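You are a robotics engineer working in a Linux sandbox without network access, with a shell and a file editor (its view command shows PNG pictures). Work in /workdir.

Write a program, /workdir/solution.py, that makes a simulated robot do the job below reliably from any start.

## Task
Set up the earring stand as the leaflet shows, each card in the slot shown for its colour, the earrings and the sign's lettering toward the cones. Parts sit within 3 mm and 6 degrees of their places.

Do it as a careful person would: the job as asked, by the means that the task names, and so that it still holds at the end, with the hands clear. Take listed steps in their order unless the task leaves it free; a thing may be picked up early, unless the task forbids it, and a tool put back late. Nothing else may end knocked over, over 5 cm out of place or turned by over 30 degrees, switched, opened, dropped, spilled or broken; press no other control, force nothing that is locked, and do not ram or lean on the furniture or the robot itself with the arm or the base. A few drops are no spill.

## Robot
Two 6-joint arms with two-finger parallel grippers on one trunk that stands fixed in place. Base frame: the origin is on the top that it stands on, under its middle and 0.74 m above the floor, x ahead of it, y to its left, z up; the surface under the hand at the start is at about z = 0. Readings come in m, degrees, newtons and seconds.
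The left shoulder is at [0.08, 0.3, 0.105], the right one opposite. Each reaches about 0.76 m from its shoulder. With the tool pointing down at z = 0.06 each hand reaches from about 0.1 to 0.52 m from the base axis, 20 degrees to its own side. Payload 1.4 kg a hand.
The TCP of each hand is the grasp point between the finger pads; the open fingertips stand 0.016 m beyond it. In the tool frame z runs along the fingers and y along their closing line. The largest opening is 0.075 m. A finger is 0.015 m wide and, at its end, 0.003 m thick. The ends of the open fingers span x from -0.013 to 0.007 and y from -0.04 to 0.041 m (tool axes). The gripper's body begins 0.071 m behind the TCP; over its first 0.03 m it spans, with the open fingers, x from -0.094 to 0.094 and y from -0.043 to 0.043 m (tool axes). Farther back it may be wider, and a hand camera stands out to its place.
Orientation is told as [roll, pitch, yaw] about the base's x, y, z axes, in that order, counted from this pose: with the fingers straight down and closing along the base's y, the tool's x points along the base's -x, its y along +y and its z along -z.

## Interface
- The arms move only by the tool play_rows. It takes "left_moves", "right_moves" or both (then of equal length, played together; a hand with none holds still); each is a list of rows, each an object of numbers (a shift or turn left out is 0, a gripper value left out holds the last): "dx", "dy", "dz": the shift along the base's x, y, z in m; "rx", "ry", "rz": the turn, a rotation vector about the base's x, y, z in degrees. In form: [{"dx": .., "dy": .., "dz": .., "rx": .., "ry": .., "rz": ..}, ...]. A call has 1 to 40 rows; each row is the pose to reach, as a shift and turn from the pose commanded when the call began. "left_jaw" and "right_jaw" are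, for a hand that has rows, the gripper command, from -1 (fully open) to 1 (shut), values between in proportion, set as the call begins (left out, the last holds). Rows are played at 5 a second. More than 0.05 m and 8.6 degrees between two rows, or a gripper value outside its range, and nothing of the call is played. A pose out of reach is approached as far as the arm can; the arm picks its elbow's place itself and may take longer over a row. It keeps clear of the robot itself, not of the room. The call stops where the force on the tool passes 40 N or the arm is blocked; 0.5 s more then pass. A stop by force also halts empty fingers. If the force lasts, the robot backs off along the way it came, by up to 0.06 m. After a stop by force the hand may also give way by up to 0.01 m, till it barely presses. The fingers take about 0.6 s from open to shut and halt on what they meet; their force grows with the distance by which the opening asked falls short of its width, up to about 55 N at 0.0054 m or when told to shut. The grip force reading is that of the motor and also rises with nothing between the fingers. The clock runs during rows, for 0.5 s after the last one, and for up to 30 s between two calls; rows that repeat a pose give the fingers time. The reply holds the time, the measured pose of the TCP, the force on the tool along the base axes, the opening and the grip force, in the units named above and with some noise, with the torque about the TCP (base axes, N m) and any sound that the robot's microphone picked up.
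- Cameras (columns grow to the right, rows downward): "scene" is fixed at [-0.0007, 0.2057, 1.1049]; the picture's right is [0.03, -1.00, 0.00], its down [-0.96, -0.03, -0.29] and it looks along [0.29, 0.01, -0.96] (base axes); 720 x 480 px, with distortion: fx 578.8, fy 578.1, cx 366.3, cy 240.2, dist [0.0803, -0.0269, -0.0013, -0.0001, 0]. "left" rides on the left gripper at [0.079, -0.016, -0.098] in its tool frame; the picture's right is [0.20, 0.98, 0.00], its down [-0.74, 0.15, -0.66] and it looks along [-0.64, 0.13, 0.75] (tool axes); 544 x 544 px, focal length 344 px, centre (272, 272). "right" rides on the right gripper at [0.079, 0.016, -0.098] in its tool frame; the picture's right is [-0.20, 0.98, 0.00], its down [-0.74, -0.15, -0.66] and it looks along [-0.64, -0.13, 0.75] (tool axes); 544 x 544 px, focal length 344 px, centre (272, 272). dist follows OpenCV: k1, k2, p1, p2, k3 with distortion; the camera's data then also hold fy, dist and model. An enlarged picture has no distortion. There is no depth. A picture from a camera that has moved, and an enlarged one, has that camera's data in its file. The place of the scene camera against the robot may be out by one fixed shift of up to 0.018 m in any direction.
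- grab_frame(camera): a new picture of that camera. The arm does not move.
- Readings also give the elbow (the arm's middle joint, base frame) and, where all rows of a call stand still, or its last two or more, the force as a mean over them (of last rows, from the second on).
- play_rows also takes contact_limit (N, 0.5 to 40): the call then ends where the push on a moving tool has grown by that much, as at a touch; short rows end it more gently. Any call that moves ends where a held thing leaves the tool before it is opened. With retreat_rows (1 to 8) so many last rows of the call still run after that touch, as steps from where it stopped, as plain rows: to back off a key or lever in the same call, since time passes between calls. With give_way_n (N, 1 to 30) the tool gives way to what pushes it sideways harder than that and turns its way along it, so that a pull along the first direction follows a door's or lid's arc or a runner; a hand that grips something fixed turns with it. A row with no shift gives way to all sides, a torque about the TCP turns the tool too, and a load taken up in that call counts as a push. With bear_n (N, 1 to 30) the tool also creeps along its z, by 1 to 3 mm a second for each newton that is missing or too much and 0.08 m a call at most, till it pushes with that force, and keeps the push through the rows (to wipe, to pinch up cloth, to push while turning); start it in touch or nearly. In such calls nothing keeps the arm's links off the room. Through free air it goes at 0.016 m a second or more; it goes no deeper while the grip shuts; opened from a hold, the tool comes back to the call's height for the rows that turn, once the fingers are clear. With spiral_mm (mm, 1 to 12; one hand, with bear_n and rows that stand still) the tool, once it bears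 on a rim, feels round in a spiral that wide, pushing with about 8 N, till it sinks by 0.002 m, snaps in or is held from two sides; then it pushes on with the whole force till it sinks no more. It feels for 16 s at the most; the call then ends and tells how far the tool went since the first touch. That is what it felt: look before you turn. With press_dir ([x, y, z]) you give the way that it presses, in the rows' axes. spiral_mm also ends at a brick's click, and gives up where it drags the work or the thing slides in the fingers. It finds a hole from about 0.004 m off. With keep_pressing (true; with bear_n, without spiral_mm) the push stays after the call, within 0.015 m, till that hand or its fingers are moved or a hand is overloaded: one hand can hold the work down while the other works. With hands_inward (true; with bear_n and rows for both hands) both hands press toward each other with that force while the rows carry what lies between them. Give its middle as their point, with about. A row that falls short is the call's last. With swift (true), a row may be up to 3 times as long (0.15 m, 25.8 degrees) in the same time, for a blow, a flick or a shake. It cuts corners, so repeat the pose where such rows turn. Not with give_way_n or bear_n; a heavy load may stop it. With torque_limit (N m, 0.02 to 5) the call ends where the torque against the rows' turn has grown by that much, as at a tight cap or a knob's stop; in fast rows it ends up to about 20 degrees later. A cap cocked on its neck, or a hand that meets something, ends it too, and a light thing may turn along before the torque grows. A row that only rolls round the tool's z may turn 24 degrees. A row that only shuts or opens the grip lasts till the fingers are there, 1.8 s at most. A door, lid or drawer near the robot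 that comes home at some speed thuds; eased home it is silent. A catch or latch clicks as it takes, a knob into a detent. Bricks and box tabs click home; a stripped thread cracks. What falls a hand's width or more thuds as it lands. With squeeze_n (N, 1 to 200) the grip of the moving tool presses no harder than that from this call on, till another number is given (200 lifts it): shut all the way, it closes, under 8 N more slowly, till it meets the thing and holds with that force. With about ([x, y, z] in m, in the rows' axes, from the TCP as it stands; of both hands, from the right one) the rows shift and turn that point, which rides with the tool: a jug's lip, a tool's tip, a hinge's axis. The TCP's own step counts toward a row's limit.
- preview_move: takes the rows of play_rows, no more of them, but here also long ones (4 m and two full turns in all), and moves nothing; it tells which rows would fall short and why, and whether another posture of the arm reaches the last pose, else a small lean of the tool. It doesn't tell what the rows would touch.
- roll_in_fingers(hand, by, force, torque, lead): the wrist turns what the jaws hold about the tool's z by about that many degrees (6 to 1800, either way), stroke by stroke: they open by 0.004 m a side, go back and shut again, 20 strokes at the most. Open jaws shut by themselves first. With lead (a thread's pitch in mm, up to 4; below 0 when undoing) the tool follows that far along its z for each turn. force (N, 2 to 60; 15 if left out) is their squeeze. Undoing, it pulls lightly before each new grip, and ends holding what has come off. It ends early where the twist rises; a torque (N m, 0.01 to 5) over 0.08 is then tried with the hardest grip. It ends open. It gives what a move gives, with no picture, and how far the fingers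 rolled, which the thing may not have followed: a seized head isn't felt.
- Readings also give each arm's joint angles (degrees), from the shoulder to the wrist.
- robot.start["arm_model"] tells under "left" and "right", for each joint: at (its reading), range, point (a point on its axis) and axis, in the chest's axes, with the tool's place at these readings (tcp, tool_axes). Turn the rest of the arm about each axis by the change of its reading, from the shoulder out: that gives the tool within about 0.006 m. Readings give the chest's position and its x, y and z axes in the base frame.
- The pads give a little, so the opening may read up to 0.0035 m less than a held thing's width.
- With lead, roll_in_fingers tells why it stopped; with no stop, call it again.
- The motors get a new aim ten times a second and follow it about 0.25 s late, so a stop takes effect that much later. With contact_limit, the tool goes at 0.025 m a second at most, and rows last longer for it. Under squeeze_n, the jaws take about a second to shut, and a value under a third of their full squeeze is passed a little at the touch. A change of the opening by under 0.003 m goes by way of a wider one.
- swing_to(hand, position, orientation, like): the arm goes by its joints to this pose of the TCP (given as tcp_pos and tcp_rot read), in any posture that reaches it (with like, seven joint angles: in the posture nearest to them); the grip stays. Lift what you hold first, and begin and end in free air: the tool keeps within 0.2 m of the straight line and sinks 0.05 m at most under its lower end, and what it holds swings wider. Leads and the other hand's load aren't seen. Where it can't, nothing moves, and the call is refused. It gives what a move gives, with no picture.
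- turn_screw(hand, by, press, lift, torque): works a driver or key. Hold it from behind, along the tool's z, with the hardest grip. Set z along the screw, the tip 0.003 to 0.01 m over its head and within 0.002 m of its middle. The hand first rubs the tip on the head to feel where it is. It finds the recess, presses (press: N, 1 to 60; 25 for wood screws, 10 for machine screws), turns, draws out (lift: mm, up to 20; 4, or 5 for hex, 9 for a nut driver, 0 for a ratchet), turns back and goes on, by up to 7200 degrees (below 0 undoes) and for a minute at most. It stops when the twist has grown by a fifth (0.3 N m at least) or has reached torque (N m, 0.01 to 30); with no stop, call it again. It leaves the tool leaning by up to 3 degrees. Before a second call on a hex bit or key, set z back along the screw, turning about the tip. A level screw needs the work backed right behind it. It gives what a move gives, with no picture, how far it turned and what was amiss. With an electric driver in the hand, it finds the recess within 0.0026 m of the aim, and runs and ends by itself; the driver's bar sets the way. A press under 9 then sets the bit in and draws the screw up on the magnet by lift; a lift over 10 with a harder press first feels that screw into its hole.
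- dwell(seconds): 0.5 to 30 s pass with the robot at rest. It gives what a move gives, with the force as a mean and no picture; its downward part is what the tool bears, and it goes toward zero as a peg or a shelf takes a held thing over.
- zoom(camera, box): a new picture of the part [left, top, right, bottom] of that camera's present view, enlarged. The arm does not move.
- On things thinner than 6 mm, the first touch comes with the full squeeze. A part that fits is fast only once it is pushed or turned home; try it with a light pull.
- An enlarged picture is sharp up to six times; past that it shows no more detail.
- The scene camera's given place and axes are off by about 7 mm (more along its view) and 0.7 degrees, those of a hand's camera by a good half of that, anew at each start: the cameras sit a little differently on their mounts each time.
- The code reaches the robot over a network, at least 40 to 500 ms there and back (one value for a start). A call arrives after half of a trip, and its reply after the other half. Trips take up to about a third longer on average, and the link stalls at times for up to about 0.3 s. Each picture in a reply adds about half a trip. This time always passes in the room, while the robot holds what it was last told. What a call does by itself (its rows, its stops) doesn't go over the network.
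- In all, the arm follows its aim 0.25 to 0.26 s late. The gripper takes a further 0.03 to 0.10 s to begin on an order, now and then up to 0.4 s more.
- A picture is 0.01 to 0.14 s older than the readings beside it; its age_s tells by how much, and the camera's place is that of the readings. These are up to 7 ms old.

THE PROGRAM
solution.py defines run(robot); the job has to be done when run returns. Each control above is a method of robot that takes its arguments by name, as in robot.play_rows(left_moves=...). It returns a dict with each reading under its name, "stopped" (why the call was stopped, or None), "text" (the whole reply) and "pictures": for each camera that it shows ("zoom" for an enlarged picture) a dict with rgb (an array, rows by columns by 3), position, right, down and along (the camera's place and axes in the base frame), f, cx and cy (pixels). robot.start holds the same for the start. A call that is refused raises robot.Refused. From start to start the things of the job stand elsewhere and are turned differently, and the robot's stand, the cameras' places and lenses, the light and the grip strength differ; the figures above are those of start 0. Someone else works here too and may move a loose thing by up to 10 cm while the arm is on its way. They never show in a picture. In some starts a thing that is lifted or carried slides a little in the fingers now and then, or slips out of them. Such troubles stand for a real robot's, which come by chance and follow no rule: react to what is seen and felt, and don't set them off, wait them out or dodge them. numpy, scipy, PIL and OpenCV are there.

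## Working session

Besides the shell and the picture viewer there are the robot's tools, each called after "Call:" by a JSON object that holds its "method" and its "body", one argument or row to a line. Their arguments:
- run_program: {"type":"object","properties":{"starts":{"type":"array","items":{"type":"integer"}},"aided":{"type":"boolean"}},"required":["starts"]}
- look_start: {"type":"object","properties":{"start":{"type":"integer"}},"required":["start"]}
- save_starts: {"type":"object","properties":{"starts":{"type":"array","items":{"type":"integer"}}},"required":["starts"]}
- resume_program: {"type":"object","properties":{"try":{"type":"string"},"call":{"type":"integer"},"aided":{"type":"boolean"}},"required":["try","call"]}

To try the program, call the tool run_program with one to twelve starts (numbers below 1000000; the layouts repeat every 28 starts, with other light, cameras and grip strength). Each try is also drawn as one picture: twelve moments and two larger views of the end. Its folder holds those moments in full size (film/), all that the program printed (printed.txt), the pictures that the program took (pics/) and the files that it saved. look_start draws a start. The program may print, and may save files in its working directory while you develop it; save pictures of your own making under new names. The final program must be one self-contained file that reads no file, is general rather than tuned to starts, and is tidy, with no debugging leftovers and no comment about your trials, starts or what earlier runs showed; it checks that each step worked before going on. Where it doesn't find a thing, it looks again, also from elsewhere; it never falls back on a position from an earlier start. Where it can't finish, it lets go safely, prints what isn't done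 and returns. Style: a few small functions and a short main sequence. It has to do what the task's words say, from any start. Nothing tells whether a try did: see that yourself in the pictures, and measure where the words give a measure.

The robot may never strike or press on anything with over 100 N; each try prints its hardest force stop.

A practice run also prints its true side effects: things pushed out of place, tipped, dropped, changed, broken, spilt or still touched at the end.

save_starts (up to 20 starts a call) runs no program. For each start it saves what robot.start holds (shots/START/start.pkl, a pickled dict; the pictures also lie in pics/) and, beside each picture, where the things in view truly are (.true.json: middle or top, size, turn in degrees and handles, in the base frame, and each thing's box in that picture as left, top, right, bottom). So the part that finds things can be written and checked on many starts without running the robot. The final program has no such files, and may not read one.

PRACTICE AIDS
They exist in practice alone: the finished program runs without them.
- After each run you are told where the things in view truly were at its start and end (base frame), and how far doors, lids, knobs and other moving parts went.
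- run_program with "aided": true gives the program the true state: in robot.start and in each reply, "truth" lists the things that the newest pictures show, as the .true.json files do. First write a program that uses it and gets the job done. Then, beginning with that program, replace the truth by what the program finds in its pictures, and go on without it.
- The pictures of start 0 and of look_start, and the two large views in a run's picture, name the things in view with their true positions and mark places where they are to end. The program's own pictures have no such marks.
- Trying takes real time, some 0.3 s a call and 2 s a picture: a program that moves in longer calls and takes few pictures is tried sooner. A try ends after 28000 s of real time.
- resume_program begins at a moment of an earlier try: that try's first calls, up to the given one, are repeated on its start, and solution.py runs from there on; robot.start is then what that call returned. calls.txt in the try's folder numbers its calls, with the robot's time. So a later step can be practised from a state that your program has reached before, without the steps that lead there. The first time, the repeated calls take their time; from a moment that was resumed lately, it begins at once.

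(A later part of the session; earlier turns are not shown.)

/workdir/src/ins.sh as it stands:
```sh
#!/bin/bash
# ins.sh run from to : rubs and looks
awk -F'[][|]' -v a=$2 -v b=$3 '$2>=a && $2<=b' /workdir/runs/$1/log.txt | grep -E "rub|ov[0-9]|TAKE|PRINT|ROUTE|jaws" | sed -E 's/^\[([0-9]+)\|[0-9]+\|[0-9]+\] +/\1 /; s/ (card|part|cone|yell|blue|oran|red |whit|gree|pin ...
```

View /workdir/v/a.png

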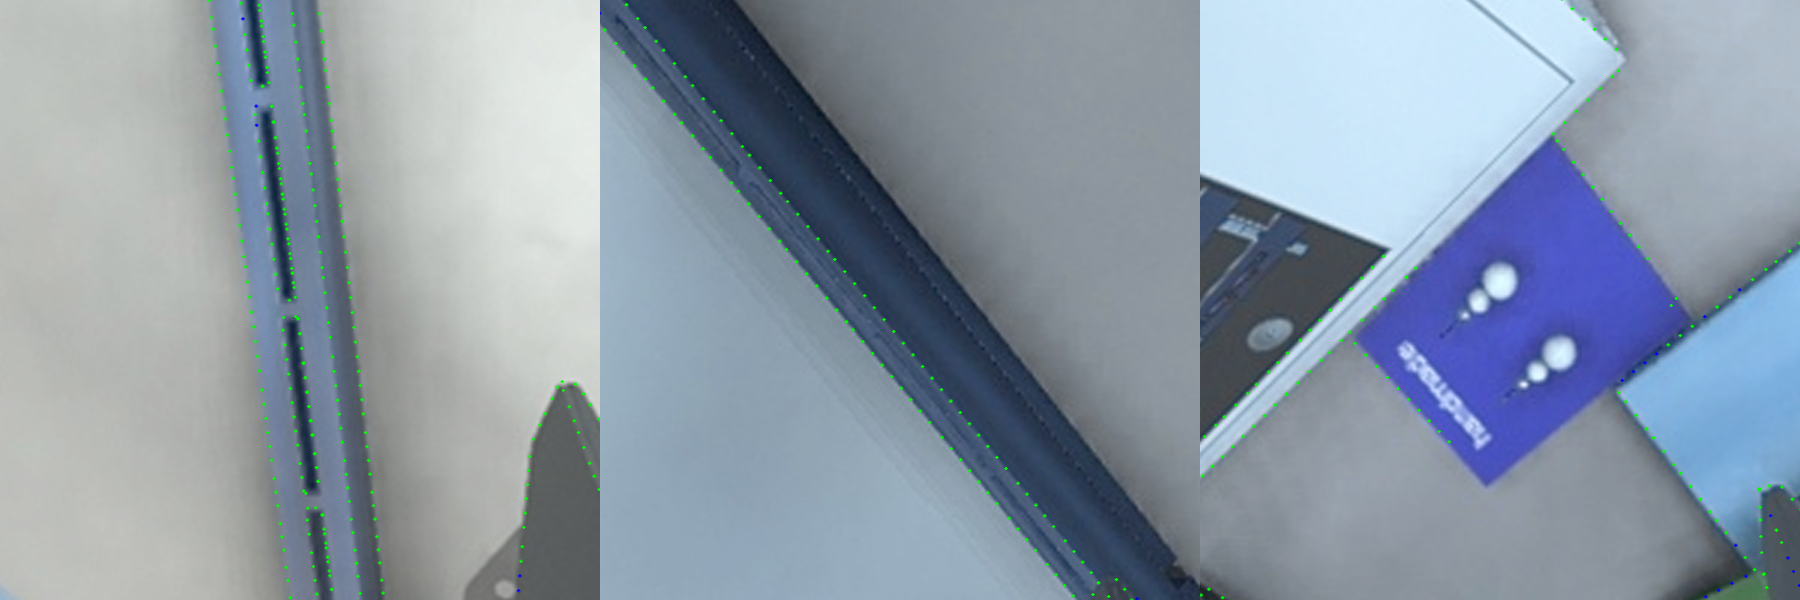

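```bash
cd /workdir/src; export OMP_NUM_THREADS=1; sed -n 30,87p p1_geometry.py; grep -n "TOP\b" p*.py; cat td.py t5.py
```

```text
class NoWay(Trouble):
    """A move can't be planned; nothing has moved."""


class NotFound(Trouble):
    """A long search has come to nothing."""


FAULTS = (Trouble, ValueError, IndexError)  # the last two: a fit or a plan had nothing to work on


# ---------------------------------------------------------------- geometry

def shift(x=0, y=0, z=0):
    x, y, z = np.broadcast_arrays(x, y, z)
    T = np.zeros(x.shape + (4, 4)) + EYE
    T[..., 0, 3], T[..., 1, 3], T[..., 2, 3] = x, y, z
    return T


def rot(axis, degrees):
    angle = np.asarray(degrees, float) * RAD
    i, j = {"x": (1, 2), "y": (2, 0), "z": (0, 1)}[axis]
    T = np.zeros(angle.shape + (4, 4)) + EYE
    T[..., i, i] = T[..., j, j] = np.cos(angle)
    T[..., j, i], T[..., i, j] = np.sin(angle), -np.sin(angle)
    return T


def twist(v):
    """The pose given by a shift and a rotation vector in radians."""
    T = shift(v[..., 0], v[..., 1], v[..., 2])
    T[..., :3, :3] = Rotation.from_rotvec(v[..., 3:]).as_matrix()
    return T


def change(A, B):
    """The shift and rotation vector, in the outer axes, that lead from pose A to pose B."""
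    turn = Rotation.from_matrix(B[..., :3, :3] @ np.swapaxes(A[..., :3, :3], -1, -2))
    return np.concatenate([B[..., :3, 3] - A[..., :3, 3], turn.as_rotvec()], -1)


def changed(A, v):
    """Pose A after a change as above."""
    return shift(*A[:3, 3]) @ twist(v) @ shift(*-A[:3, 3]) @ A


def apply(T, points):
    return points @ np.swapaxes(T[..., :3, :3], -1, -2) + T[..., None, :3, 3]


def adjoint(T):
    """Carries a small motion from the axes of T to the outer axes."""
    R = T[:3, :3]
    return np.block([[R, np.cross(T[:3, 3], R.T).T], [0 * R, R]])


p2_kit.py:11:TOP, FOOT = 2.5, 2.7
p2_kit.py:43:TABLE = Shape((GREY, [box((-300, 1000), (-1200, 1200), (-30, TOP))]))
# detection test on the start pictures: td.py first last
exec(open('/workdir/src/fake.py').read());exec(open('/workdir/src/overlay.py').read())
def undist(p):
    K=np.array([[p['f'],0,p['cx']-.5],[0,p.get('fy',p['f']),p['cy']-.5],[0,0,1]]);K2=K.copy();K2[1,1]=K[0,0]
    q=dict(p);q['rgb']=cv2.undistort(p['rgb'],K,np.array(p.get('dist',[0]*5),float),None,K2);return q
KINDS=part_kinds();part_kinds=lambda:KINDS
def find(b,v,t,rests,spread,headings=(-180,180)):
    t.rests,t.headings=[Guess(r,spread) for r in rests],headings;return spot(v,t)
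ims=[]
for s in sys.argv[1:]:
    t0=time.time();R=R0(int(s.split('t')[-1]));b=Bench(R);out=[]
    if '_' in s:
        NOMAIN=1;exec(open('vb.py').read());d=[d for _,d in views([s]) if d['n']==1][0];w=rebuild(d)
        v=View(dict(rgb=w.image,f=w.f,cx=w.centre[0]+.5,cy=w.centre[1]+.5),b.camera,b.things,w.arms)
    else: v=View(undist(R.start['pictures']['scene']),b.camera,b.things,b.arms)
    for t,k in ((b.card_board,dict(headings=(-130,-50))),(b.part_board,dict(headings=(-130,-50))),(b.plinth,{}),(b.leaflet,dict(headings=(-130,-50)))):
        out.append(find(b,v,t,[EYE],(8,8,.05,.02,.02,3),**k))
    if b.part_board.pivot is not None:
        for t, x in zip(b.sides, (-.075, .069)): t.put(b.part_board, shift(x, .109, .027) @ rot('z', 90), (.5, 2.5, .4, .3, 1.5, .5))
        b.sign.put(b.part_board, shift(0, .039, .009), (1.5, .7, .3, 2, .2, .5))
    if b.card_board.pivot is not None:
        for i, c in enumerate('orange pink yellow white green black red blue'.split()): b.cards[c].put(b.card_board, shift(CARD_X[i % 4] * MM, -.005 + .08 * (i // 4), .012), (1, 1, .3, 4, .3, 1))
    for t in b.cards.values():
        if t.found(): align(v,[t])
    for t in b.rails: out.append(find(b,v,t,[EYE],(5,5,3,1.5,1.5,2),headings=(-90,90)))
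    for t in b.cones: out.append(find(b,v,t,[EYE,shift(z=.017)@rot('x',104)],(4,4,2,3,3,8)))
    print(s,'%.0fs'%(time.time()-t0),(np.array(out)*100).astype(int),flush=True);ims.append(overlay(v,[t for t in b.placed() if t is not b.table and len(t.shape.edges)],.85))
mont(ims,3,'/workdir/v/a.png',1,sys.argv[1:])
# dry run: routes for fallen parts
exec(open('/workdir/src/t4.py').read().split('for s in map')[0])
for s in map(int,sys.argv[1:]):
    t0=time.time();R=Fake(s);OUT=[];b=Bench(R);survey(b);steps=leaflet_steps(b)
    for (p,se),k in zip([steps[0][0],steps[0][1],steps[1][0],steps[2][1]],(0,1,0,0)): p.put(b.plinth,se[k].pose,p.kind.play);p.seat=se[k]
    for part,seats,n in [(*steps[3][1],0),(*steps[4][2],1),(*steps[5][0],0),(*steps[2][1],1),(*steps[2][1],2),(*steps[0][0],0)]:
        old=part.seat;part.seat=None;part.pivot=None
        if part.name=='side': b.rails[0].pivot=b.rails[1].pivot=None;b.rails[0].seat=b.rails[1].seat=None;seats=seats[:1]
        while 1:
            T=shift(*rng.uniform((.15,-.3),(.45,.5)),rng.choice([0,.009]))@rot('z',rng.uniform(0,360))@part.kind.falls[n].pose;P=apply(T,part.kind.filling)
            d=min(t.shape.distance(apply(inv(t.pose()),P+[0,0,.003])).min() for t in b.placed())
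            if 0<d<.004: break
        lay(part,T,FLAT.spread);t0=time.time();r=plan_route(b,part,seats);log(part.name,n,part.middle(),OUT[-1],r[0] and [(x.grip.width*1e3,bool(shallow(part,x.grip))) for x in r[0]])
        if r[0]:
            pick_up(b,part,r[0][0])
            if part.kind.marks:
                for f in part.kind.marks.flips[:2]: display(b,part.parent,f[:3,:3]@part.kind.marks.facing);e=b.camera.pose()[:3,3]-part.middle();log('  shown',(part.pose()@f)[:3,:3]@part.kind.marks.facing@e/norm(e),part.middle())
            put_aside(b,part.parent);log('  aside',part.middle(),apply(part.pose(),part.shape.corners)[:,2].min())
        part.pivot=None
        if old: part.put(b.plinth,old.pose,part.kind.play);part.seat=old
        for a in b.arms: park(b,a)
```

```bash
cd /workdir/src; ls -la; cat build.sh; cat ed.py; cat p1_geometry.py p2_kit.py
```

```text
total 300
drwxr-xr-x  2 agent agent  4096 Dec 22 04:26 .
drwxr-xr-x 12 agent agent  4096 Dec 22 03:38 ..
-rwxr-xr-x  1 agent agent   291 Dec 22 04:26 at.sh
-rwxr-xr-x  1 agent agent   228 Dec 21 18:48 build.sh
-rw-r--r--  1 agent agent   869 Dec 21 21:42 cb.py
-rw-r--r--  1 agent agent  1381 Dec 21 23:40 cone.py
-rw-r--r--  1 agent agent  1286 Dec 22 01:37 cr.py
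-rw-r--r--  1 agent agent  5162 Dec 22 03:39 debug.py
-rw-r--r--  1 agent agent  3222 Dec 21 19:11 dims.py
-rw-r--r--  1 agent agent  1684 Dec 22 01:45 drops.py
-rw-r--r--  1 agent agent   234 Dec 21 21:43 ed.py
-rwxr-xr-x  1 agent agent  1082 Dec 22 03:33 ev.sh
-rw-r--r--  1 agent agent   790 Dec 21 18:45 fake.py
-rw-r--r--  1 agent agent    60 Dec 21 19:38 fr.py
-rw-r--r--  1 agent agent  2958 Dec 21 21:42 hb.py
-rw-r--r--  1 agent agent   204 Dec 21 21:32 hb.sh
-rw-r--r--  1 agent agent   856 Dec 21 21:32 hv.py
-rwxr-xr-x  1 agent agent   360 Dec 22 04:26 ins.sh
-rw-r--r--  1 agent agent  1590 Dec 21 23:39 leaf.py
-rw-r--r--  1 agent agent   974 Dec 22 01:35 lf.py
-rwxr-xr-x  1 agent agent   193 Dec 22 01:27 lg.sh
-rw-r--r--  1 agent agent  1395 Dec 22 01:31 lr.py
-rw-r--r--  1 agent agent   580 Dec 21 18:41 overlay.py
-rw-r--r--  1 agent agent  7000 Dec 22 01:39 p1_geometry.py
-rw-r--r--  1 agent agent  2988 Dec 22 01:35 p2_kit.py
-rw-r--r--  1 agent agent 11070 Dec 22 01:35 p3_world.py
-rw-r--r--  1 agent agent 22227 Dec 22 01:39 p4_vision.py
-rw-r--r--  1 agent agent 17875 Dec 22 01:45 p5_plan.py
-rw-r--r--  1 agent agent  7064 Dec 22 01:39 p6_bench.py
-rw-r--r--  1 agent agent  5983 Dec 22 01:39 p7_act.py
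-rw-r--r--  1 agent agent 14163 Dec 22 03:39 p8_find.py
-rw-r--r--  1 agent agent 16678 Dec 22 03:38 p9_job.py
-rw-r--r--  1 agent agent  1092 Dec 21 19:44 seat.py
-rw-r--r--  1 agent agent  1697 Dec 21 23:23 sim.py
-rw-r--r--  1 agent agent   604 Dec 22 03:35 st.py
-rw-r--r--  1 agent agent   933 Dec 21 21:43 sv.py
-rw-r--r--  1 agent agent  2378 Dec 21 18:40 t1.py
-rw-r--r--  1 agent agent  2363 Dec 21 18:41 t2.py
-rw-r--r--  1 agent agent  1179 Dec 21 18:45 t3.py
-rw-r--r--  1 agent agent  1467 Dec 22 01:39 t4.py
-rw-r--r--  1 agent agent  1701 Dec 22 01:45 t5.py
-rw-r--r--  1 agent agent  2110 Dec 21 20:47 td.py
-rw-r--r--  1 agent agent  1555 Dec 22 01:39 truth.py
-rw-r--r--  1 agent agent  2615 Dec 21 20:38 vb.py
-rw-r--r--  1 agent agent     5 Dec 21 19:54 views.pkl
-rw-r--r--  1 agent agent   614 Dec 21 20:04 vo.py
-rw-r--r--  1 agent agent   843 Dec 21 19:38 vw.py
-rw-r--r--  1 agent agent   774 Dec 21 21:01 why.py
-rw-r--r--  1 agent agent   613 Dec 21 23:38 why2.py
-rw-r--r--  1 agent agent  1001 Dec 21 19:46 x5.py
-rw-r--r--  1 agent agent  2305 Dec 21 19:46 x6.py
-rw-r--r--  1 agent agent   884 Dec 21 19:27 xcommon.py
-rw-r--r--  1 agent agent    19 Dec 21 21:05 xs.py
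#!/bin/bash
# usage: build.sh [extra files...]  (no args = final)
cd /workdir/src; cat p[1-9]_*.py "$@" > /workdir/solution.py; python -c "import ast;ast.parse(open('/workdir/solution.py').read())" && wc -l /workdir/solution.py
def sub(f,a,b):
    s=open(f).read();assert s.count(a)==1,(f,a,s.count(a));open(f,'w').write(s.replace(a,b))
def between(f,a,b,new):
    s=open(f).read();i=s.index(a);j=s.index(b,i) if b else len(s);open(f,'w').write(s[:i]+new+s[j:])
"""Sets up the earring stand.

A Kalman filter holds the poses of all things and the errors of the arms and cameras; it is fed by
matching the things' edges in pictures. Each part is found, picked up, passed to the other hand
where needed, felt into its seat and checked there.
Lengths are in m and angles in degrees, except that shapes and spreads are written in mm.
"""
from collections import namedtuple
from contextlib import suppress

import cv2
import numpy as np
from scipy.linalg import block_diag
from scipy.optimize import linear_sum_assignment
from scipy.sparse.csgraph import dijkstra
from scipy.spatial import ConvexHull
from scipy.spatial.distance import cdist
from scipy.spatial.transform import Rotation

MM, RAD = 1e-3, np.pi / 180
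UNITS = np.array([MM, MM, MM, RAD, RAD, RAD])
EYE = np.eye(4)
inv, norm = np.linalg.inv, np.linalg.norm
rng = np.random.default_rng(0)


class Trouble(Exception):
    """A step didn't go as planned."""


class NoWay(Trouble):
    """A move can't be planned; nothing has moved."""


class NotFound(Trouble):
    """A long search has come to nothing."""


FAULTS = (Trouble, ValueError, IndexError)  # the last two: a fit or a plan had nothing to work on


# ---------------------------------------------------------------- geometry

def shift(x=0, y=0, z=0):
    x, y, z = np.broadcast_arrays(x, y, z)
    T = np.zeros(x.shape + (4, 4)) + EYE
    T[..., 0, 3], T[..., 1, 3], T[..., 2, 3] = x, y, z
    return T


def rot(axis, degrees):
    angle = np.asarray(degrees, float) * RAD
    i, j = {"x": (1, 2), "y": (2, 0), "z": (0, 1)}[axis]
    T = np.zeros(angle.shape + (4, 4)) + EYE
    T[..., i, i] = T[..., j, j] = np.cos(angle)
    T[..., j, i], T[..., i, j] = np.sin(angle), -np.sin(angle)
    return T


def twist(v):
    """The pose given by a shift and a rotation vector in radians."""
    T = shift(v[..., 0], v[..., 1], v[..., 2])
    T[..., :3, :3] = Rotation.from_rotvec(v[..., 3:]).as_matrix()
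    return T


def change(A, B):
    """The shift and rotation vector, in the outer axes, that lead from pose A to pose B."""
    turn = Rotation.from_matrix(B[..., :3, :3] @ np.swapaxes(A[..., :3, :3], -1, -2))
    return np.concatenate([B[..., :3, 3] - A[..., :3, 3], turn.as_rotvec()], -1)


def changed(A, v):
    """Pose A after a change as above."""
    return shift(*A[:3, 3]) @ twist(v) @ shift(*-A[:3, 3]) @ A


def apply(T, points):
    return points @ np.swapaxes(T[..., :3, :3], -1, -2) + T[..., None, :3, 3]


def adjoint(T):
    """Carries a small motion from the axes of T to the outer axes."""
    R = T[:3, :3]
    return np.block([[R, np.cross(T[:3, 3], R.T).T], [0 * R, R]])


def box(xs, ys, zs):
    return np.array([(x, y, z) for x in xs for y in ys for z in zs], float)


def span(middle, width):
    return middle - width / 2, middle + width / 2


def slot(x, y, length, width, top):
    """The dark mouth of a slot."""
    return box(span(x, length), span(y, width), (top - 0.1, top + 0.05))


def lathe(profile, x=0, y=0, sides=16):
    angles = np.arange(sides) * 2 * np.pi / sides
    return np.array([(x + r * np.cos(a), y + r * np.sin(a), z) for r, z in profile for a in angles])


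def carve(block, *cuts):
    """The boxes that are left of a block when the cuts are taken out."""
    pieces = [np.array(block, float)]
    for cut in np.array(cuts, float):
        rest = []
        for piece in pieces:
            if (piece[:, 0] >= cut[:, 1]).any() or (piece[:, 1] <= cut[:, 0]).any():
                rest.append(piece)
                continue
            for axis in (2, 1, 0):
                for end in (0, 1):
                    if (cut[axis, end] - piece[axis, end]) * (1 - 2 * end) > 0:
                        rest.append(piece.copy())
                        rest[-1][axis, 1 - end] = piece[axis, end] = cut[axis, end]
        pieces = rest
    return [box(*piece) for piece in pieces]


class Shape:
    """A union of convex pieces, given as (colour, pieces); those without colour are only rough."""

    def __init__(self, *groups):
        planes, colours, edges, corners, self.starts = [], [], [], [], []
        for colour, pieces in groups:
            for points in pieces:
                points = np.array(points, float) * MM
                hull = ConvexHull(points)
                faces, normals = np.unique(hull.equations.round(6) + 0.0, axis=0), hull.equations[:, :3]
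                self.starts.append(len(planes))
                planes += list(faces)
                colours += [colour or (np.nan,) * 3] * len(faces)
                corners += list(points)
                edges += [[*points[np.delete(hull.simplices[i], k)], normals[i], normals[j]]
                          for (i, k), j in np.ndenumerate(hull.neighbors)
                          if colour and j > i and normals[i] @ normals[j] < 0.9999]
        self.planes, self.colours = np.array(planes, np.float32), np.array(colours, float)
        self.edges, self.corners = np.reshape(edges, (-1, 4, 3)), np.array(corners)
        self.piece = np.searchsorted(self.starts, np.arange(len(planes)), "right") - 1
        self.low, self.high = self.corners.min(0), self.corners.max(0)
        self.middle, self.colour = (self.low + self.high) / 2, groups[0][0]
        self.grid = self.filling(np.max(self.high - self.low) / 12)

    def distance(self, points):
        """A lower bound of each point's distance from the shape; below 0 inside."""
        heights = self.planes[:, :3] @ points.T.astype(np.float32) + self.planes[:, 3:]
        return np.maximum.reduceat(heights, self.starts).min(0)

    def filling(self, step):
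        """Points that fill the shape, about a step apart."""
        grid = box(*[np.linspace(a, b, int((b - a) / step) + 3) for a, b in zip(self.low, self.high)])
        points = np.vstack([self.corners, grid[self.distance(grid) < 1e-5]])
        return points[np.unique((points / step * 2).round(), axis=0, return_index=True)[1]]

    def cast(self, origin, rays):
        """How far each ray goes till it meets the shape, and the face that it meets."""
        depth, face = np.full(len(rays), np.inf), np.zeros(len(rays), int)
        with np.errstate(all="ignore"):
            a, b = (self.low - origin) / rays, (self.high - origin) / rays
            near = np.maximum(np.minimum(a, b).max(1), 0) <= np.maximum(a, b).min(1)
            if near.any():
                slope = self.planes[:, :3] @ rays[near].T.astype(np.float32) + np.float32(1e-12)
                hit = -(self.planes @ np.r_[origin, 1]).astype(np.float32)[:, None] / slope
                front = np.where(slope < 0, hit, -np.inf)
                enter = np.maximum.reduceat(front, self.starts)
                leave = np.minimum.reduceat(np.where(slope > 0, hit, np.inf), self.starts)
                enter[(enter > leave) | (enter < 0)] = np.inf
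                depth[near] = enter.min(0)
                face[near] = np.where(self.piece[:, None] == enter.argmin(0), front, -np.inf).argmax(0)
        return depth, face


# ---------------------------------------------------------------- the kit

SLATE, OAK, BEECH, WALNUT = (70, 75, 82), (215, 175, 115), (235, 195, 135), (125, 88, 72)
TEAK, NAVY, BRASS, CHALK = (175, 122, 82), (45, 50, 75), (200, 160, 50), (225, 222, 212)
GREY, BLACK, SHADE, PAPER = (145, 150, 160), (55, 55, 55), (18, 15, 13), (245, 242, 232)
CARD_COLOURS = {"yellow": (218, 175, 46), "blue": (48, 80, 140), "orange": (200, 98, 40), "black": (44, 42, 40),
                "red": (160, 46, 42), "white": (235, 232, 222), "green": (54, 102, 55), "pink": (218, 140, 165)}
ALL = (-999, 999)
CARD_X, SIDE_X, PEG_X = (-84, -28, 28, 84), (-120, 120), (-56, 56)
TOP, FOOT = 2.5, 2.7


def sheet(corners, proud):
    """A patch of the leaflet, which leans back."""
    return [(x, 0.4856 * up + back - proud, FOOT + 0.8742 * up) for x, up in corners for back in (0, 1)]


PLINTH = Shape((SLATE, [box(span(0, 280), span(0, 184), (FOOT, 22))]),
               (SHADE, [slot(x, 20, 7.4, 91.4, 22) for x in SIDE_X]),
               (BRASS, [lathe([(3, 22), (3, 36)], x, -66, 12) for x in PEG_X]))
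SIDE = Shape((OAK, carve((span(0, 6), span(0, 122), (0, 185)),
                         (ALL, (-61, 35.3), (90, 185)), (ALL, (-61, -14.5), (40, 185)),
                         (ALL, span(10, 23.4), (82, 185)), (ALL, span(-38, 23.4), (32, 185)),
                         (ALL, span(48, 5.4), (165.5, 185))) + [box(span(0, 6), span(-2.5, 90), (-15, 0))]))
RAIL = Shape((WALNUT, carve((span(0, 270), span(0, 22), (0, 26)), *[(span(x, 7.4), ALL, (0, 7)) for x in SIDE_X])),
             (SHADE, [slot(x, 0, 51.4, 4.8, 26) for x in CARD_X]))
SIGN = Shape((NAVY, carve((span(0, 270), span(0, 4), (0, 48)), *[(span(x, 7.4), ALL, (0, 8)) for x in SIDE_X])))
CONE = Shape((CHALK, [lathe([(14, 0), (14, 15), (4, 54)], sides=20)]))
CARDS = {name: Shape((colour, [box(span(0, 48), span(0, 1.5), (0, 64))]),
                     (None, [np.vstack([box(span(x, 8), (-8, -0.75), (17, 34)), box(span(x, 2), (-3, -0.75), [46])])
                             for x in (-10, 10)]))
         for name, colour in CARD_COLOURS.items()}
PART_BOARD = Shape((BEECH, [box(span(0, 290), span(0, 260), (FOOT, 9))]),
                   (TEAK, [box(span(0, 280), span(109, 28), (9, 27))]
                    + [box(span(0, 140), span(y, 9.5), (9, 21.5)) for y in (31.75, 46.25)]))
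CARD_BOARD = Shape((BEECH, [box(span(0, 260), span(0, 260), (FOOT, 9))]),
                   (TEAK, [box(span(0, 241), span(y, 22), (9, 23)) for y in (-5, 75)]))
LEAFLET = Shape((PAPER, [sheet([(-210.5, 0), (210.5, 0), (210.5, 300.6), (-210.5, 300.6)], 0)]),
                (BLACK, [sheet([(49.5, 12), (154, 12), (154, 80), (49.5, 80)], 0.2),
                         sheet([(-197, 216.7), (-177, 236.7), (-106, 224.7), (-106, 221), (-121, 197), (-197, 212.7)], 0.2)]),
                (None, [[(x, y, z) for x in (-170, 170) for y, z in ((5, FOOT), (140, 245), (140, FOOT))]]))
TABLE = Shape((GREY, [box((-300, 1000), (-1200, 1200), (-30, TOP))]))
```

```bash
cd /workdir/src; cat p4_vision.py
```

```text
# ---------------------------------------------------------------- seeing

Edges = namedtuple("Edges", "points pixels normals owners")
Guess = namedtuple("Guess", "pose spread score", defaults=[1])
GOOD_MATCH = 0.6


class View:
    """A picture, with the camera that took it and the things that may show in it."""

    def __init__(self, picture, camera, things, arms):
        self.image, self.camera = picture["rgb"].astype(np.float32), camera
        self.f, self.centre = picture["f"], np.array([picture["cx"], picture["cy"]]) - 0.5
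        self.size, self.things, self.arms = np.array(self.image.shape[1::-1]), things, arms

    def project(self, points):
        return self.f * points[..., :2] / np.maximum(points[..., 2:], 1e-3) + self.centre

    def rays(self, pixels):
        return np.c_[(pixels - self.centre) / self.f, np.ones(len(pixels))]

    def inside(self, pixels, rim=0):
        return ((pixels >= rim) & (pixels < self.size - 1 - rim)).all(-1)

    def eye(self):
        return self.camera.pose()[:3, 3]

    def blocked(self, points, berth=0.0):
        """Which points of the room the arms hide."""
        hidden = np.zeros(len(points), bool)
        for arm in self.arms:
            middles, radii = arm.spheres()
            k = radii > (0.035 if arm is self.camera.parent else 0.008)
            hidden |= behind(self.eye(), middles[k], radii[k] + berth, points)
        return hidden

    def scene(self):
        """Each thing that has a place, with its pose in the camera's axes."""
        back = inv(self.camera.pose())
        return {thing: back @ thing.pose() for thing in self.things if thing.found()}

    def render(self, scene, pixels):
        """The depth, colour and surface normal to expect at these pixels."""
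        rays = self.rays(pixels)
        depth, colour, normal = np.full(len(rays), np.inf), np.full(rays.shape, np.nan), np.zeros(rays.shape)
        for thing, T in scene.items():
            far, face = thing.shape.cast(-T[:3, 3] @ T[:3, :3], rays @ T[:3, :3])
            k = far < depth
            depth[k], colour[k] = far[k], thing.shape.colours[face[k]]
            normal[k] = thing.shape.planes[face[k], :3] @ T[:3, :3].T
        return depth, colour, normal


def sample(image, pixels):
    flat = np.resize(pixels.astype(np.float32), (pixels.size // 2048 + 1, 1024, 2))
    values = cv2.remap(image, flat, None, cv2.INTER_LINEAR, borderMode=cv2.BORDER_REPLICATE)
    return values.reshape((-1,) + image.shape[2:])[:pixels.size // 2].reshape(pixels.shape[:-1] + image.shape[2:])


def behind(eye, middles, radii, points):
    """Which points of the room these spheres hide from the eye."""
    far = norm(points - eye, axis=1)[:, None]
    along = (points - eye) @ (middles - eye).T / far
    aside = ((middles - eye) ** 2).sum(1) - along ** 2
    return ((aside < radii ** 2) & (along > 0) & (along < far)).any(1)


def outline(view, scene, things, step=7):
    """Points on those edges of the things that should show in the picture."""
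    points, directions, owners = [], [], []
    for index, thing in enumerate(things):
        T, edges = scene[thing], thing.shape.edges
        first, second = [((inv(T)[:3, 3] - edges[:, 0]) * edges[:, k]).sum(1) > 0 for k in (2, 3)]
        edges = edges[np.where((edges[:, 2] * edges[:, 3]).sum(1) < 0.8, first | second, first != second)]
        a, b = apply(T, edges[:, 0]), apply(T, edges[:, 1])
        counts = (3 * norm(b - a, axis=1) * view.f / np.maximum((a + b)[:, 2] / 2, 0.1) / step).astype(int) + 1
        k = np.repeat(np.arange(len(counts)), counts)
        share = (np.arange(len(k)) - (np.cumsum(counts) - counts)[k] + 0.5) / counts[k]
        points.append(a[k] + share[:, None] * (b - a)[k])
        directions.append((b - a)[k] / counts[k, None])
        owners.append(np.full(len(k), index))
    P, D, owners = np.vstack(points), np.vstack(directions), np.concatenate(owners)
    normals = (D[:, :2] * P[:, 2:] - P[:, :2] * D[:, 2:])[:, ::-1] * [1, -1]
    lengths = norm(normals, axis=1) + 1e-12
    run = np.cumsum(view.f * lengths / np.maximum(P[:, 2], 0.02) ** 2) // step
    edges = Edges(P, view.project(P), normals / lengths[:, None], owners)
    edges = some(edges, (P[:, 2] > 0.02) & view.inside(edges.pixels, 3) & (np.diff(run, prepend=0) > 0))
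    depth, colour, normal = [np.split(v, 2) for v in view.render(scene, astride(edges, 0.05))]
    with np.errstate(invalid="ignore"):
        crease = (abs(depth[0] - depth[1]) > MM) | ((normal[0] * normal[1]).sum(1) < 0.8)
    alike = (colour[0] == colour[1]).all(1)
    front = (crease | ~alike) & (abs(np.minimum(*depth) - edges.points[:, 2]) < MM)
    edges, alike = some(edges, front), alike[front]
    alone = np.equal(*np.split(view.render(scene, astride(edges, 3))[1], 2)).all(1)
    return some(edges, (alone | ~alike) & ~view.blocked(apply(view.camera.pose(), edges.points), 0.003))


def some(edges, which):
    return Edges(*[column[which] for column in edges])


def astride(edges, pixels):
    return np.vstack([edges.pixels + pixels * edges.normals, edges.pixels - pixels * edges.normals])


def stress_hue(logs):
    return logs @ np.float32(2 * np.eye(3) - 1 / 3)


def contrast(view, scene, edges, pixels):
    """The step in log colour to expect across each edge point, whatever the shading; what is unknown counts as grey."""
    a, b = np.split(np.log(view.render(scene, astride(edges, pixels))[1] + 15), 2)
    hue = np.nan_to_num(a - a.mean(1, keepdims=True)) - np.nan_to_num(b - b.mean(1, keepdims=True))
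    light = np.nan_to_num((a - b).mean(1, keepdims=True))
    return 2 * hue + light - np.clip(light, -0.25, 0.25)


def sensitivity(view, things, edges, root):
    """How each edge point moves and turns, and its edge shifts in the picture, with the belief's modes."""
    back, own = adjoint(inv(view.camera.pose())), view.camera.motion()
    motion = np.array([back @ (thing.motion() - own) @ root for thing in things])[edges.owners]
    P = edges.points
    across = np.c_[edges.normals, -(edges.normals * P[:, :2]).sum(1) / P[:, 2]] * view.f / P[:, 2:]
    return motion, np.einsum("nk,nkm->nm", np.c_[across, np.cross(P, across)], motion)


def agreement(seen, expected):
    """How well steps in log colour agree with the expected ones, from about 0 to 1."""
    size = norm(expected, axis=-1)
    sure = np.clip(size / 0.5 - 0.3, 0, 1)
    strength = np.sqrt(np.einsum("...k,...k", seen, seen))
    along = np.einsum("...nk,nk->...n", seen, (expected / (size[:, None] + 1e-9)).astype(np.float32))
    return sure * np.maximum(along, -0.05) / (strength + 0.15 + 0.2 * size) + (1 - sure) * 0.4 * strength / (strength + 0.2)


def coarse_fit(view, scene, things, edges, root):
    """The mix of the belief's modes that lays the edges best on the picture, by annealed random search."""
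    edges = some(edges, rng.permutation(len(edges.points))[:240])
    motion, slopes = sensitivity(view, things, edges, root)
    variances, modes = np.linalg.eigh(slopes.T @ slopes / len(slopes))
    spread, modes = np.sqrt(abs(variances[::-1])), modes.T[::-1]
    if spread[0] < 0.8:
        return np.zeros(root.shape[1])
    count = min(9, (spread > 0.4).sum())
    spread, modes = spread[:count], modes[:count]
    motion = np.moveaxis(motion @ modes.T, -1, 0)
    moves = (motion[..., :3] + np.cross(motion[..., 3:], edges.points)).astype(np.float32)
    turns, points = motion[..., 3:].astype(np.float32), edges.points.astype(np.float32)
    width = np.clip(norm(spread) / 3, 1.5, 9)
    trials = rng.normal(size=(int(np.clip(40 * norm(spread) ** 1.5, 300, 2500)), count))
    trials[0] = 0
    while True:
        expected = contrast(view, scene, edges, width)
        image = stress_hue(np.log(cv2.GaussianBlur(view.image, (0, 0), 0.4 * width) + 15))
        for _ in range(2):
            move, turn = [np.tensordot(trials.astype(np.float32), part, 1) for part in (moves, turns)]
            pixels = view.project(points + move + np.cross(turn, move) / 2)
            steps = sample(image, pixels + width * edges.normals) - sample(image, pixels - width * edges.normals)
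            score = np.where(view.inside(pixels), agreement(steps, expected), 0.15).mean(1) - 0.003 * (trials ** 2).sum(1)
            best = trials[np.argsort(-score)[:30]]
            noise = rng.normal(size=(400, count)) / np.sqrt(2 + (spread / (0.7 * width)) ** 2)
            trials = np.vstack([best, best[(rng.random(400) ** 2 * 30).astype(int)] + noise])
        if width <= 1.5:
            return best[0] @ modes
        width = max(1.5, width * 0.6)


def measure(view, edges, expected, reach):
    """How far from each edge point, along its normal, the picture has such an edge, and how plainly."""
    places = np.arange(-reach - 1.5, reach + 1.6, 0.5)
    line = edges.pixels + places[:, None, None] * edges.normals
    profile = sum(sample(view.image, line + aside * edges.normals[:, ::-1] * [1, -1]) for aside in range(-3, 4, 2)) / 4
    steps, places = stress_hue((profile[4:] - profile[:-4]) / (profile.mean(0) + 15)), places[2:-2]
    size, strength = norm(expected, axis=1), norm(steps, axis=2)
    cosine = np.einsum("tnk,nk->tn", steps, expected) / (size * strength + 1e-9)
    steps = strength * np.where(size > 0.35, np.clip(4 * cosine, 0, 1), 1)
    peaks = np.where((steps[1:-1] >= steps[2:]) & (steps[1:-1] > steps[:-2]), steps[1:-1], 0)
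    k = (peaks * np.exp(-(places[1:-1, None] / reach) ** 2)).argmax(0)
    each = np.arange(len(k))
    a, b, c = steps[k, each], steps[k + 1, each], steps[k + 2, each]
    weights = np.clip((peaks[k, each] - 0.04) / 0.2, 0, 1)
    return np.where(weights > 0, places[k + 1] + 0.25 * (c - a) / np.maximum(2 * b - a - c, 1e-6), 0), weights


def align(view, things, search=True):
    """Corrects the belief by the things' edges. Tells of each thing that should show how well it matched."""
    belief = view.camera.belief
    before, root, scene = belief.x.copy(), belief.root(), view.scene()
    edges, step = outline(view, scene, things), 7
    if len(edges.points) < 60:
        edges, step = outline(view, scene, things, 3), 3
    if len(edges.points) < 10:
        return {}
    mix = coarse_fit(view, scene, things, edges, root) if search else np.zeros(root.shape[1])
    for reach in (3, 2):
        belief.x = before + root @ mix
        scene = view.scene()
        edges = outline(view, scene, things, step)
        if len(edges.points) < 10:
            belief.x = before
            return {}
        expected = contrast(view, scene, edges, 1.5)
        offsets, weights = measure(view, edges, expected, reach)
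        slopes = sensitivity(view, things, edges, root)[1]
        offsets += slopes @ mix
        counts = np.bincount(edges.owners, minlength=len(things))
        trust = weights / (0.3 + (0.25 * MM * view.f / edges.points[:, 2]) ** 2) / (7 / step + counts[edges.owners] / 60)
        for width in (2, 1.2, 0.8, 0.6):
            weighted = slopes.T * trust / (1 + ((offsets - slopes @ mix) / width) ** 2) ** 2
            mix = np.linalg.solve(weighted @ slopes + np.eye(len(mix)), weighted @ offsets)
    plain = np.clip(norm(expected, axis=1) / 0.6, 0.15, 1)
    tolerance = np.maximum(1, 0.4 * MM * view.f / edges.points[:, 2])
    found = (weights > 0.2) & (abs(offsets - slopes @ mix) < tolerance)
    due, met = [np.bincount(edges.owners, w, len(things)) for w in (plain, plain * found)]
    match = met / (due + 1e-9)
    enough = due + counts / 2 >= 10
    weighted = weighted * ((match > GOOD_MATCH) & enough)[edges.owners]
    gain = inv(weighted @ slopes + np.eye(len(mix)))
    belief.x, belief.cov = before + root @ gain @ weighted @ offsets, root @ gain @ root.T
    return {thing: match[i] for i, thing in enumerate(things) if enough[i]}


def tone(logs):
    """Log colours weighted so that hue counts much and shade little."""
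    return logs @ (3 * np.eye(3) - 2.6 / 3)


def clues(view, colour):
    """For every other pixel: the place that it shows, whether a thing could rest there, how far its colour leans from
    the expected toward this one, and the edges that nothing known explains (as vectors of twice their angle)."""
    logs = np.log(cv2.GaussianBlur(view.image, (0, 0), 0.9) + 15)
    down, across = [part[::2, ::2] for part in np.gradient(stress_hue(logs), axis=(0, 1))]
    edges = np.dstack([(across ** 2 - down ** 2).sum(2), 2 * (across * down).sum(2)]) / ((across ** 2 + down ** 2).sum(2, keepdims=True) + 0.002)
    size, seen = edges.shape[:2], logs[::2, ::2].reshape(-1, 3)
    pixels = np.indices(size).reshape(2, -1)[::-1].T * 2.0
    depth, expected, normals = view.render(view.scene(), pixels)
    places = apply(view.camera.pose(), view.rays(pixels) * depth.clip(0, 9)[:, None])
    plain = ~np.isnan(expected[:, 0]) & ~view.blocked(places) & np.isin(expected[:, 0], [c[0] for c in (GREY, SLATE, BEECH, TEAK, WALNUT)])
    level = plain & in_reach(places) & (normals @ view.camera.pose()[2, :3] > 0.9) & (places[:, 2] < 0.03)
    known = cv2.morphologyEx(np.nan_to_num(expected[:, 0]).reshape(size), cv2.MORPH_GRADIENT, np.ones((5, 5))) > 0
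    share, expected = np.zeros(len(pixels), np.float32), np.log(expected + 15)
    for usual in np.unique(expected[level], axis=0):
        k, step = (expected == usual).all(1) & plain, tone(np.log(np.add(colour, 15)) - usual)
        off = tone(seen[k] - np.median(seen[k & level], axis=0))
        along = off @ step / (step @ step + 0.05)
        share[k] = along * np.exp(-(norm(off - along[:, None] * step, axis=1) / 0.7) ** 2)
    return places, level, share.reshape(size).clip(-2, 2), np.float32(edges * (plain.reshape(size) & ~known)[..., None])


def in_reach(points):
    return (abs(points[..., :2] - [0.33, 0.1]) < [0.33, 0.65]).all(-1)


def rim(shape, berth):
    """Points on a shape's outer edges, the normals of their faces, and points that far along, inside and outside."""
    a, b, first, second = np.moveaxis(shape.edges, 1, 0)
    run = np.cumsum(norm(b - a, axis=1) * norm(first - second, axis=1).clip(0.6, None))
    k = np.searchsorted(run, np.linspace(0, run[-1], 400, endpoint=False))
    points, normals = a[k] + (np.arange(400)[:, None] * 0.618 % 1) * (b - a)[k], np.array([first[k], second[k]])
    along = berth * (b - a)[k] / norm((b - a)[k], axis=1, keepdims=True)
    out = berth * normals.sum(0) / (1 + (normals[0] * normals[1]).sum(1, keepdims=True))
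    k = np.flatnonzero((shape.distance(points + out / 9) > berth / 10) & (shape.distance(points + 2 * normals[0] * berth) > berth))
    k = k[::len(k) // 100 + 1]
    return normals[:, k], np.float32([points, points + along, points - out, points + out])[:, k]


def rim_scores(view, shape, poses, berth, share, edges):
    """How well the shape's outline at each pose lies on edges, with its colour inside and another outside."""
    normals, points = rim(shape, berth)
    T = np.float32(inv(view.camera.pose()) @ poses)
    eyes = -np.einsum("nji,nj->ni", T[:, :3, :3], T[:, :3, 3])
    rows, columns = np.nonzero(np.not_equal(*[eyes @ normal.T > (points[0] * normal).sum(1) for normal in normals]))
    on, along, inner, outer = [np.float32(view.project(apply(T, each)[rows, columns])) / 2 + 1 for each in points]
    blur = max(0.8, 0.25 * berth * view.f / np.median(T[:, 2, 3]))
    field = np.pad(cv2.GaussianBlur(edges, (0, 0), blur) * (0.5 + blur), ((1, 1), (1, 1), (0, 0)))
    (dx, dy), seen = (along - on).T, sample(field, on)
    lying = (seen[:, 0] * (dy ** 2 - dx ** 2) - 2 * seen[:, 1] * dx * dy) / (dx ** 2 + dy ** 2 + 1e-9)
    inner, outer = [sample(np.pad(share, 1), each) for each in (inner, outer)]
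    scores = np.tanh(2 * lying) + 0.5 * np.tanh(4 * (inner - outer)) + 0.25 * inner.clip(0, 0.7)
    return np.bincount(rows, scores, len(poses)) / (np.bincount(rows, minlength=len(poses)) + 1)


def hunt(view, thing, count=5):
    """Guesses at where the thing rests, from unexpected edges and colours in the picture."""
    shape, (places, level, share, edges) = thing.shape, clues(view, thing.shape.colour)
    eye, sizes, k = view.eye(), shape.high - shape.low, np.flatnonzero(level)
    if len(k) < 100:
        return []
    busy = cv2.GaussianBlur(norm(edges, axis=2), (0, 0), min(40, 0.15 * np.median(sizes) * view.f / np.median(norm(places[k] - eye, axis=1))))
    odds = (busy * (0.3 + share.clip(0, 0.7))).ravel()[k].astype(float) ** 1.5 + 1e-9
    k, ways = rng.choice(k, 20000, p=odds / odds.sum()), rng.integers(len(thing.rests), size=20000)
    rests = np.array([rest.pose for rest in thing.rests]) @ shift(*shape.middle)
    heights = np.where(places[k, 2] < 0.004, 0, places[k, 2]) + rests[ways, 2, 3]
    rests[:, :3, 3] = 0
    middles = places[k] + (eye - places[k]) * ((heights - places[k, 2]) / (eye[2] - places[k, 2]))[:, None]
    trials = np.c_[middles, rng.uniform(*thing.headings, len(k)), ways]

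    def centred(trials):
        return shift(*trials[:, :3].T) @ rot("z", trials[:, 3].clip(*thing.headings)) @ rests[trials[:, 4].astype(int)]

    for berth in np.median(sizes) * np.array([0.2, 0.15, 0.12, 0.1]) / (1 + np.median(sizes) / 0.3):
        poses = centred(trials)
        scores = rim_scores(view, shape, poses @ shift(*-shape.middle), berth, share, edges)
        order, best, end = np.argsort(-scores), [], np.diag(sizes / 2)[[sizes.argmax()]]
        ends = apply(poses, end)[:, 0]
        while len(order) and len(best) < 5 * count:
            best.append(order[0])
            apart = (abs(apply(inv(poses[order[0]]), ends[order]) - end) / (sizes + 0.01)).max(1)
            order = order[(apart > 0.25) | (trials[order, 4] != trials[order[0], 4])]
        guesses = [Guess(poses[i] @ shift(*-shape.middle), thing.rests[int(trials[i, 4])].spread, scores[i]) for i in best]
        trials = np.repeat(trials[best], 100, axis=0)
        noise = rng.normal(size=(len(trials), 4)) * rng.random((len(trials), 1)) * (np.arange(len(trials)) % 100 > 0)[:, None]
        trials[:, [0, 1, 3]] += noise[:, :3] * berth * [1.5, 1.5, 3 / sizes.max() / RAD]
        trials[:, :2] += centred(trials)[:, :2, sizes.argmax()] * noise[:, 3:] * sizes.max() / 8
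    return [guess for guess in guesses if guess.score > 0.3 and not overlaps(view, thing, guess.pose)][:count]


def overlaps(view, thing, pose):
    """Whether the thing at that pose would share its room with another."""
    def within(a, T, b):
        return np.mean(b.distance(apply(T, a.middle + 0.7 * (a.grid - a.middle))) < 0) > 0.15

    others = [other for other in view.things if other.found() and thing not in (other, other.parent) and other.shape.colour]
    return any(within(thing.shape, inv(other.pose()) @ pose, other.shape) or within(other.shape, inv(pose) @ other.pose(), thing.shape)
               for other in others)


def lay(thing, pose, spread):
    """Puts a thing at a pose in the room, with doubt about its middle."""
    pivot = shift(*apply(pose, thing.shape.middle[None])[0])
    return thing.put(None, pivot, np.array(spread), inv(pivot) @ pose)


def shown(view, thing):
    """The share of a thing that is in the picture and not behind an arm."""
    points = apply(thing.pose(), thing.shape.grid)
    local = apply(inv(view.camera.pose()), points)
    return np.mean(view.inside(view.project(local)) & (local[:, 2] > 0.02) & ~view.blocked(points))


def best_fit(view, thing, guesses):
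    """The guess that matches the picture best, refined and scored anew. The belief stays as it was."""
    belief, fits = thing.belief, [Guess(None, None, 0)]
    kept = (*belief.saved(), thing.parent, thing.pivot, thing.rest, thing.eyes)
    for pose, spread, score in guesses:
        belief.x, belief.cov = kept[0].copy(), 0 * kept[1]
        match = align(view, [lay(thing, pose, spread)]).get(thing, 0)
        if not overlaps(view, thing, thing.pose()):
            fits.append(Guess(thing.pose(), spread, match * min(1, 0.4 + 0.7 * shown(view, thing)) * min(1, 0.6 + 0.5 * score)))
    belief.x, belief.cov, thing.parent, thing.pivot, thing.rest, thing.eyes = kept
    return max(fits, key=lambda fit: fit.score)


def spot(view, things, guesses=()):
    """Places those of the things that show in the picture, the plainest first, and returns them."""
    placed, left = [], list(things)
    while left:
        sorts = {thing.shape: thing for thing in left}.values()
        fits = [(best_fit(view, thing, [*guesses, *hunt(view, thing)]), thing) for thing in sorts]
        for fit, thing in sorted(fits, key=lambda pair: -pair[0].score):
            if fit.score > GOOD_MATCH and not overlaps(view, thing, fit.pose):
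                align(view, [lay(thing, fit.pose, (60, 60, *fit.spread[2:5], 15 * bool(fit.spread[5])))], search=False)
                thing.eyes = [view.eye()]
                placed.append(thing)
        shapes = [thing.shape for thing in sorts if thing in placed]
        left = [thing for thing in left if thing.shape in shapes and thing not in placed]
    return placed


def turned_about(thing):
    middle = shift(*thing.shape.middle)
    return middle @ rot("z", 180) @ inv(middle)


def face_right(view, thing):
    """Turns a thing about in the belief if it matches the picture better that way."""
    scores = [best_fit(view, thing, [Guess(thing.pose() @ turn, (3, 3, 1, 0.5, 0.5, 1))]).score for turn in (EYE, turned_about(thing))]
    if scores[1] > max(scores[0] + 0.1, 0.8):
        thing.rest = thing.rest @ turned_about(thing)
        thing.doubt((3, 3, 0, 0, 0, 1))


def mark_score(view, marks, pose):
    """How plainly the marks of a part at that pose stand out from the face around them; 0 if they can't show."""
    points, on = apply(pose, np.vstack([marks.on, marks.off]) * MM), np.arange(len(marks.on) + len(marks.off)) < len(marks.on)
    local, sight = apply(inv(view.camera.pose()), points), view.eye() - points.mean(0)
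    pixels = view.project(local)
    k = view.inside(pixels) & ~view.blocked(points) & (view.render(view.scene(), pixels)[0] > local[:, 2] - 0.015)
    if sight @ pose[:3, :3] @ marks.facing < 0.55 * norm(sight) or min(k[on].mean(), k[~on].mean()) < 0.4:
        return 0
    logs = stress_hue(np.log(sample(view.image, pixels) + 15))
    odd = norm(logs - np.median(logs[k & ~on], axis=0), axis=1).clip(0, 1)
    return odd[k & on].mean() - odd[k & ~on].mean() - 0.15
```

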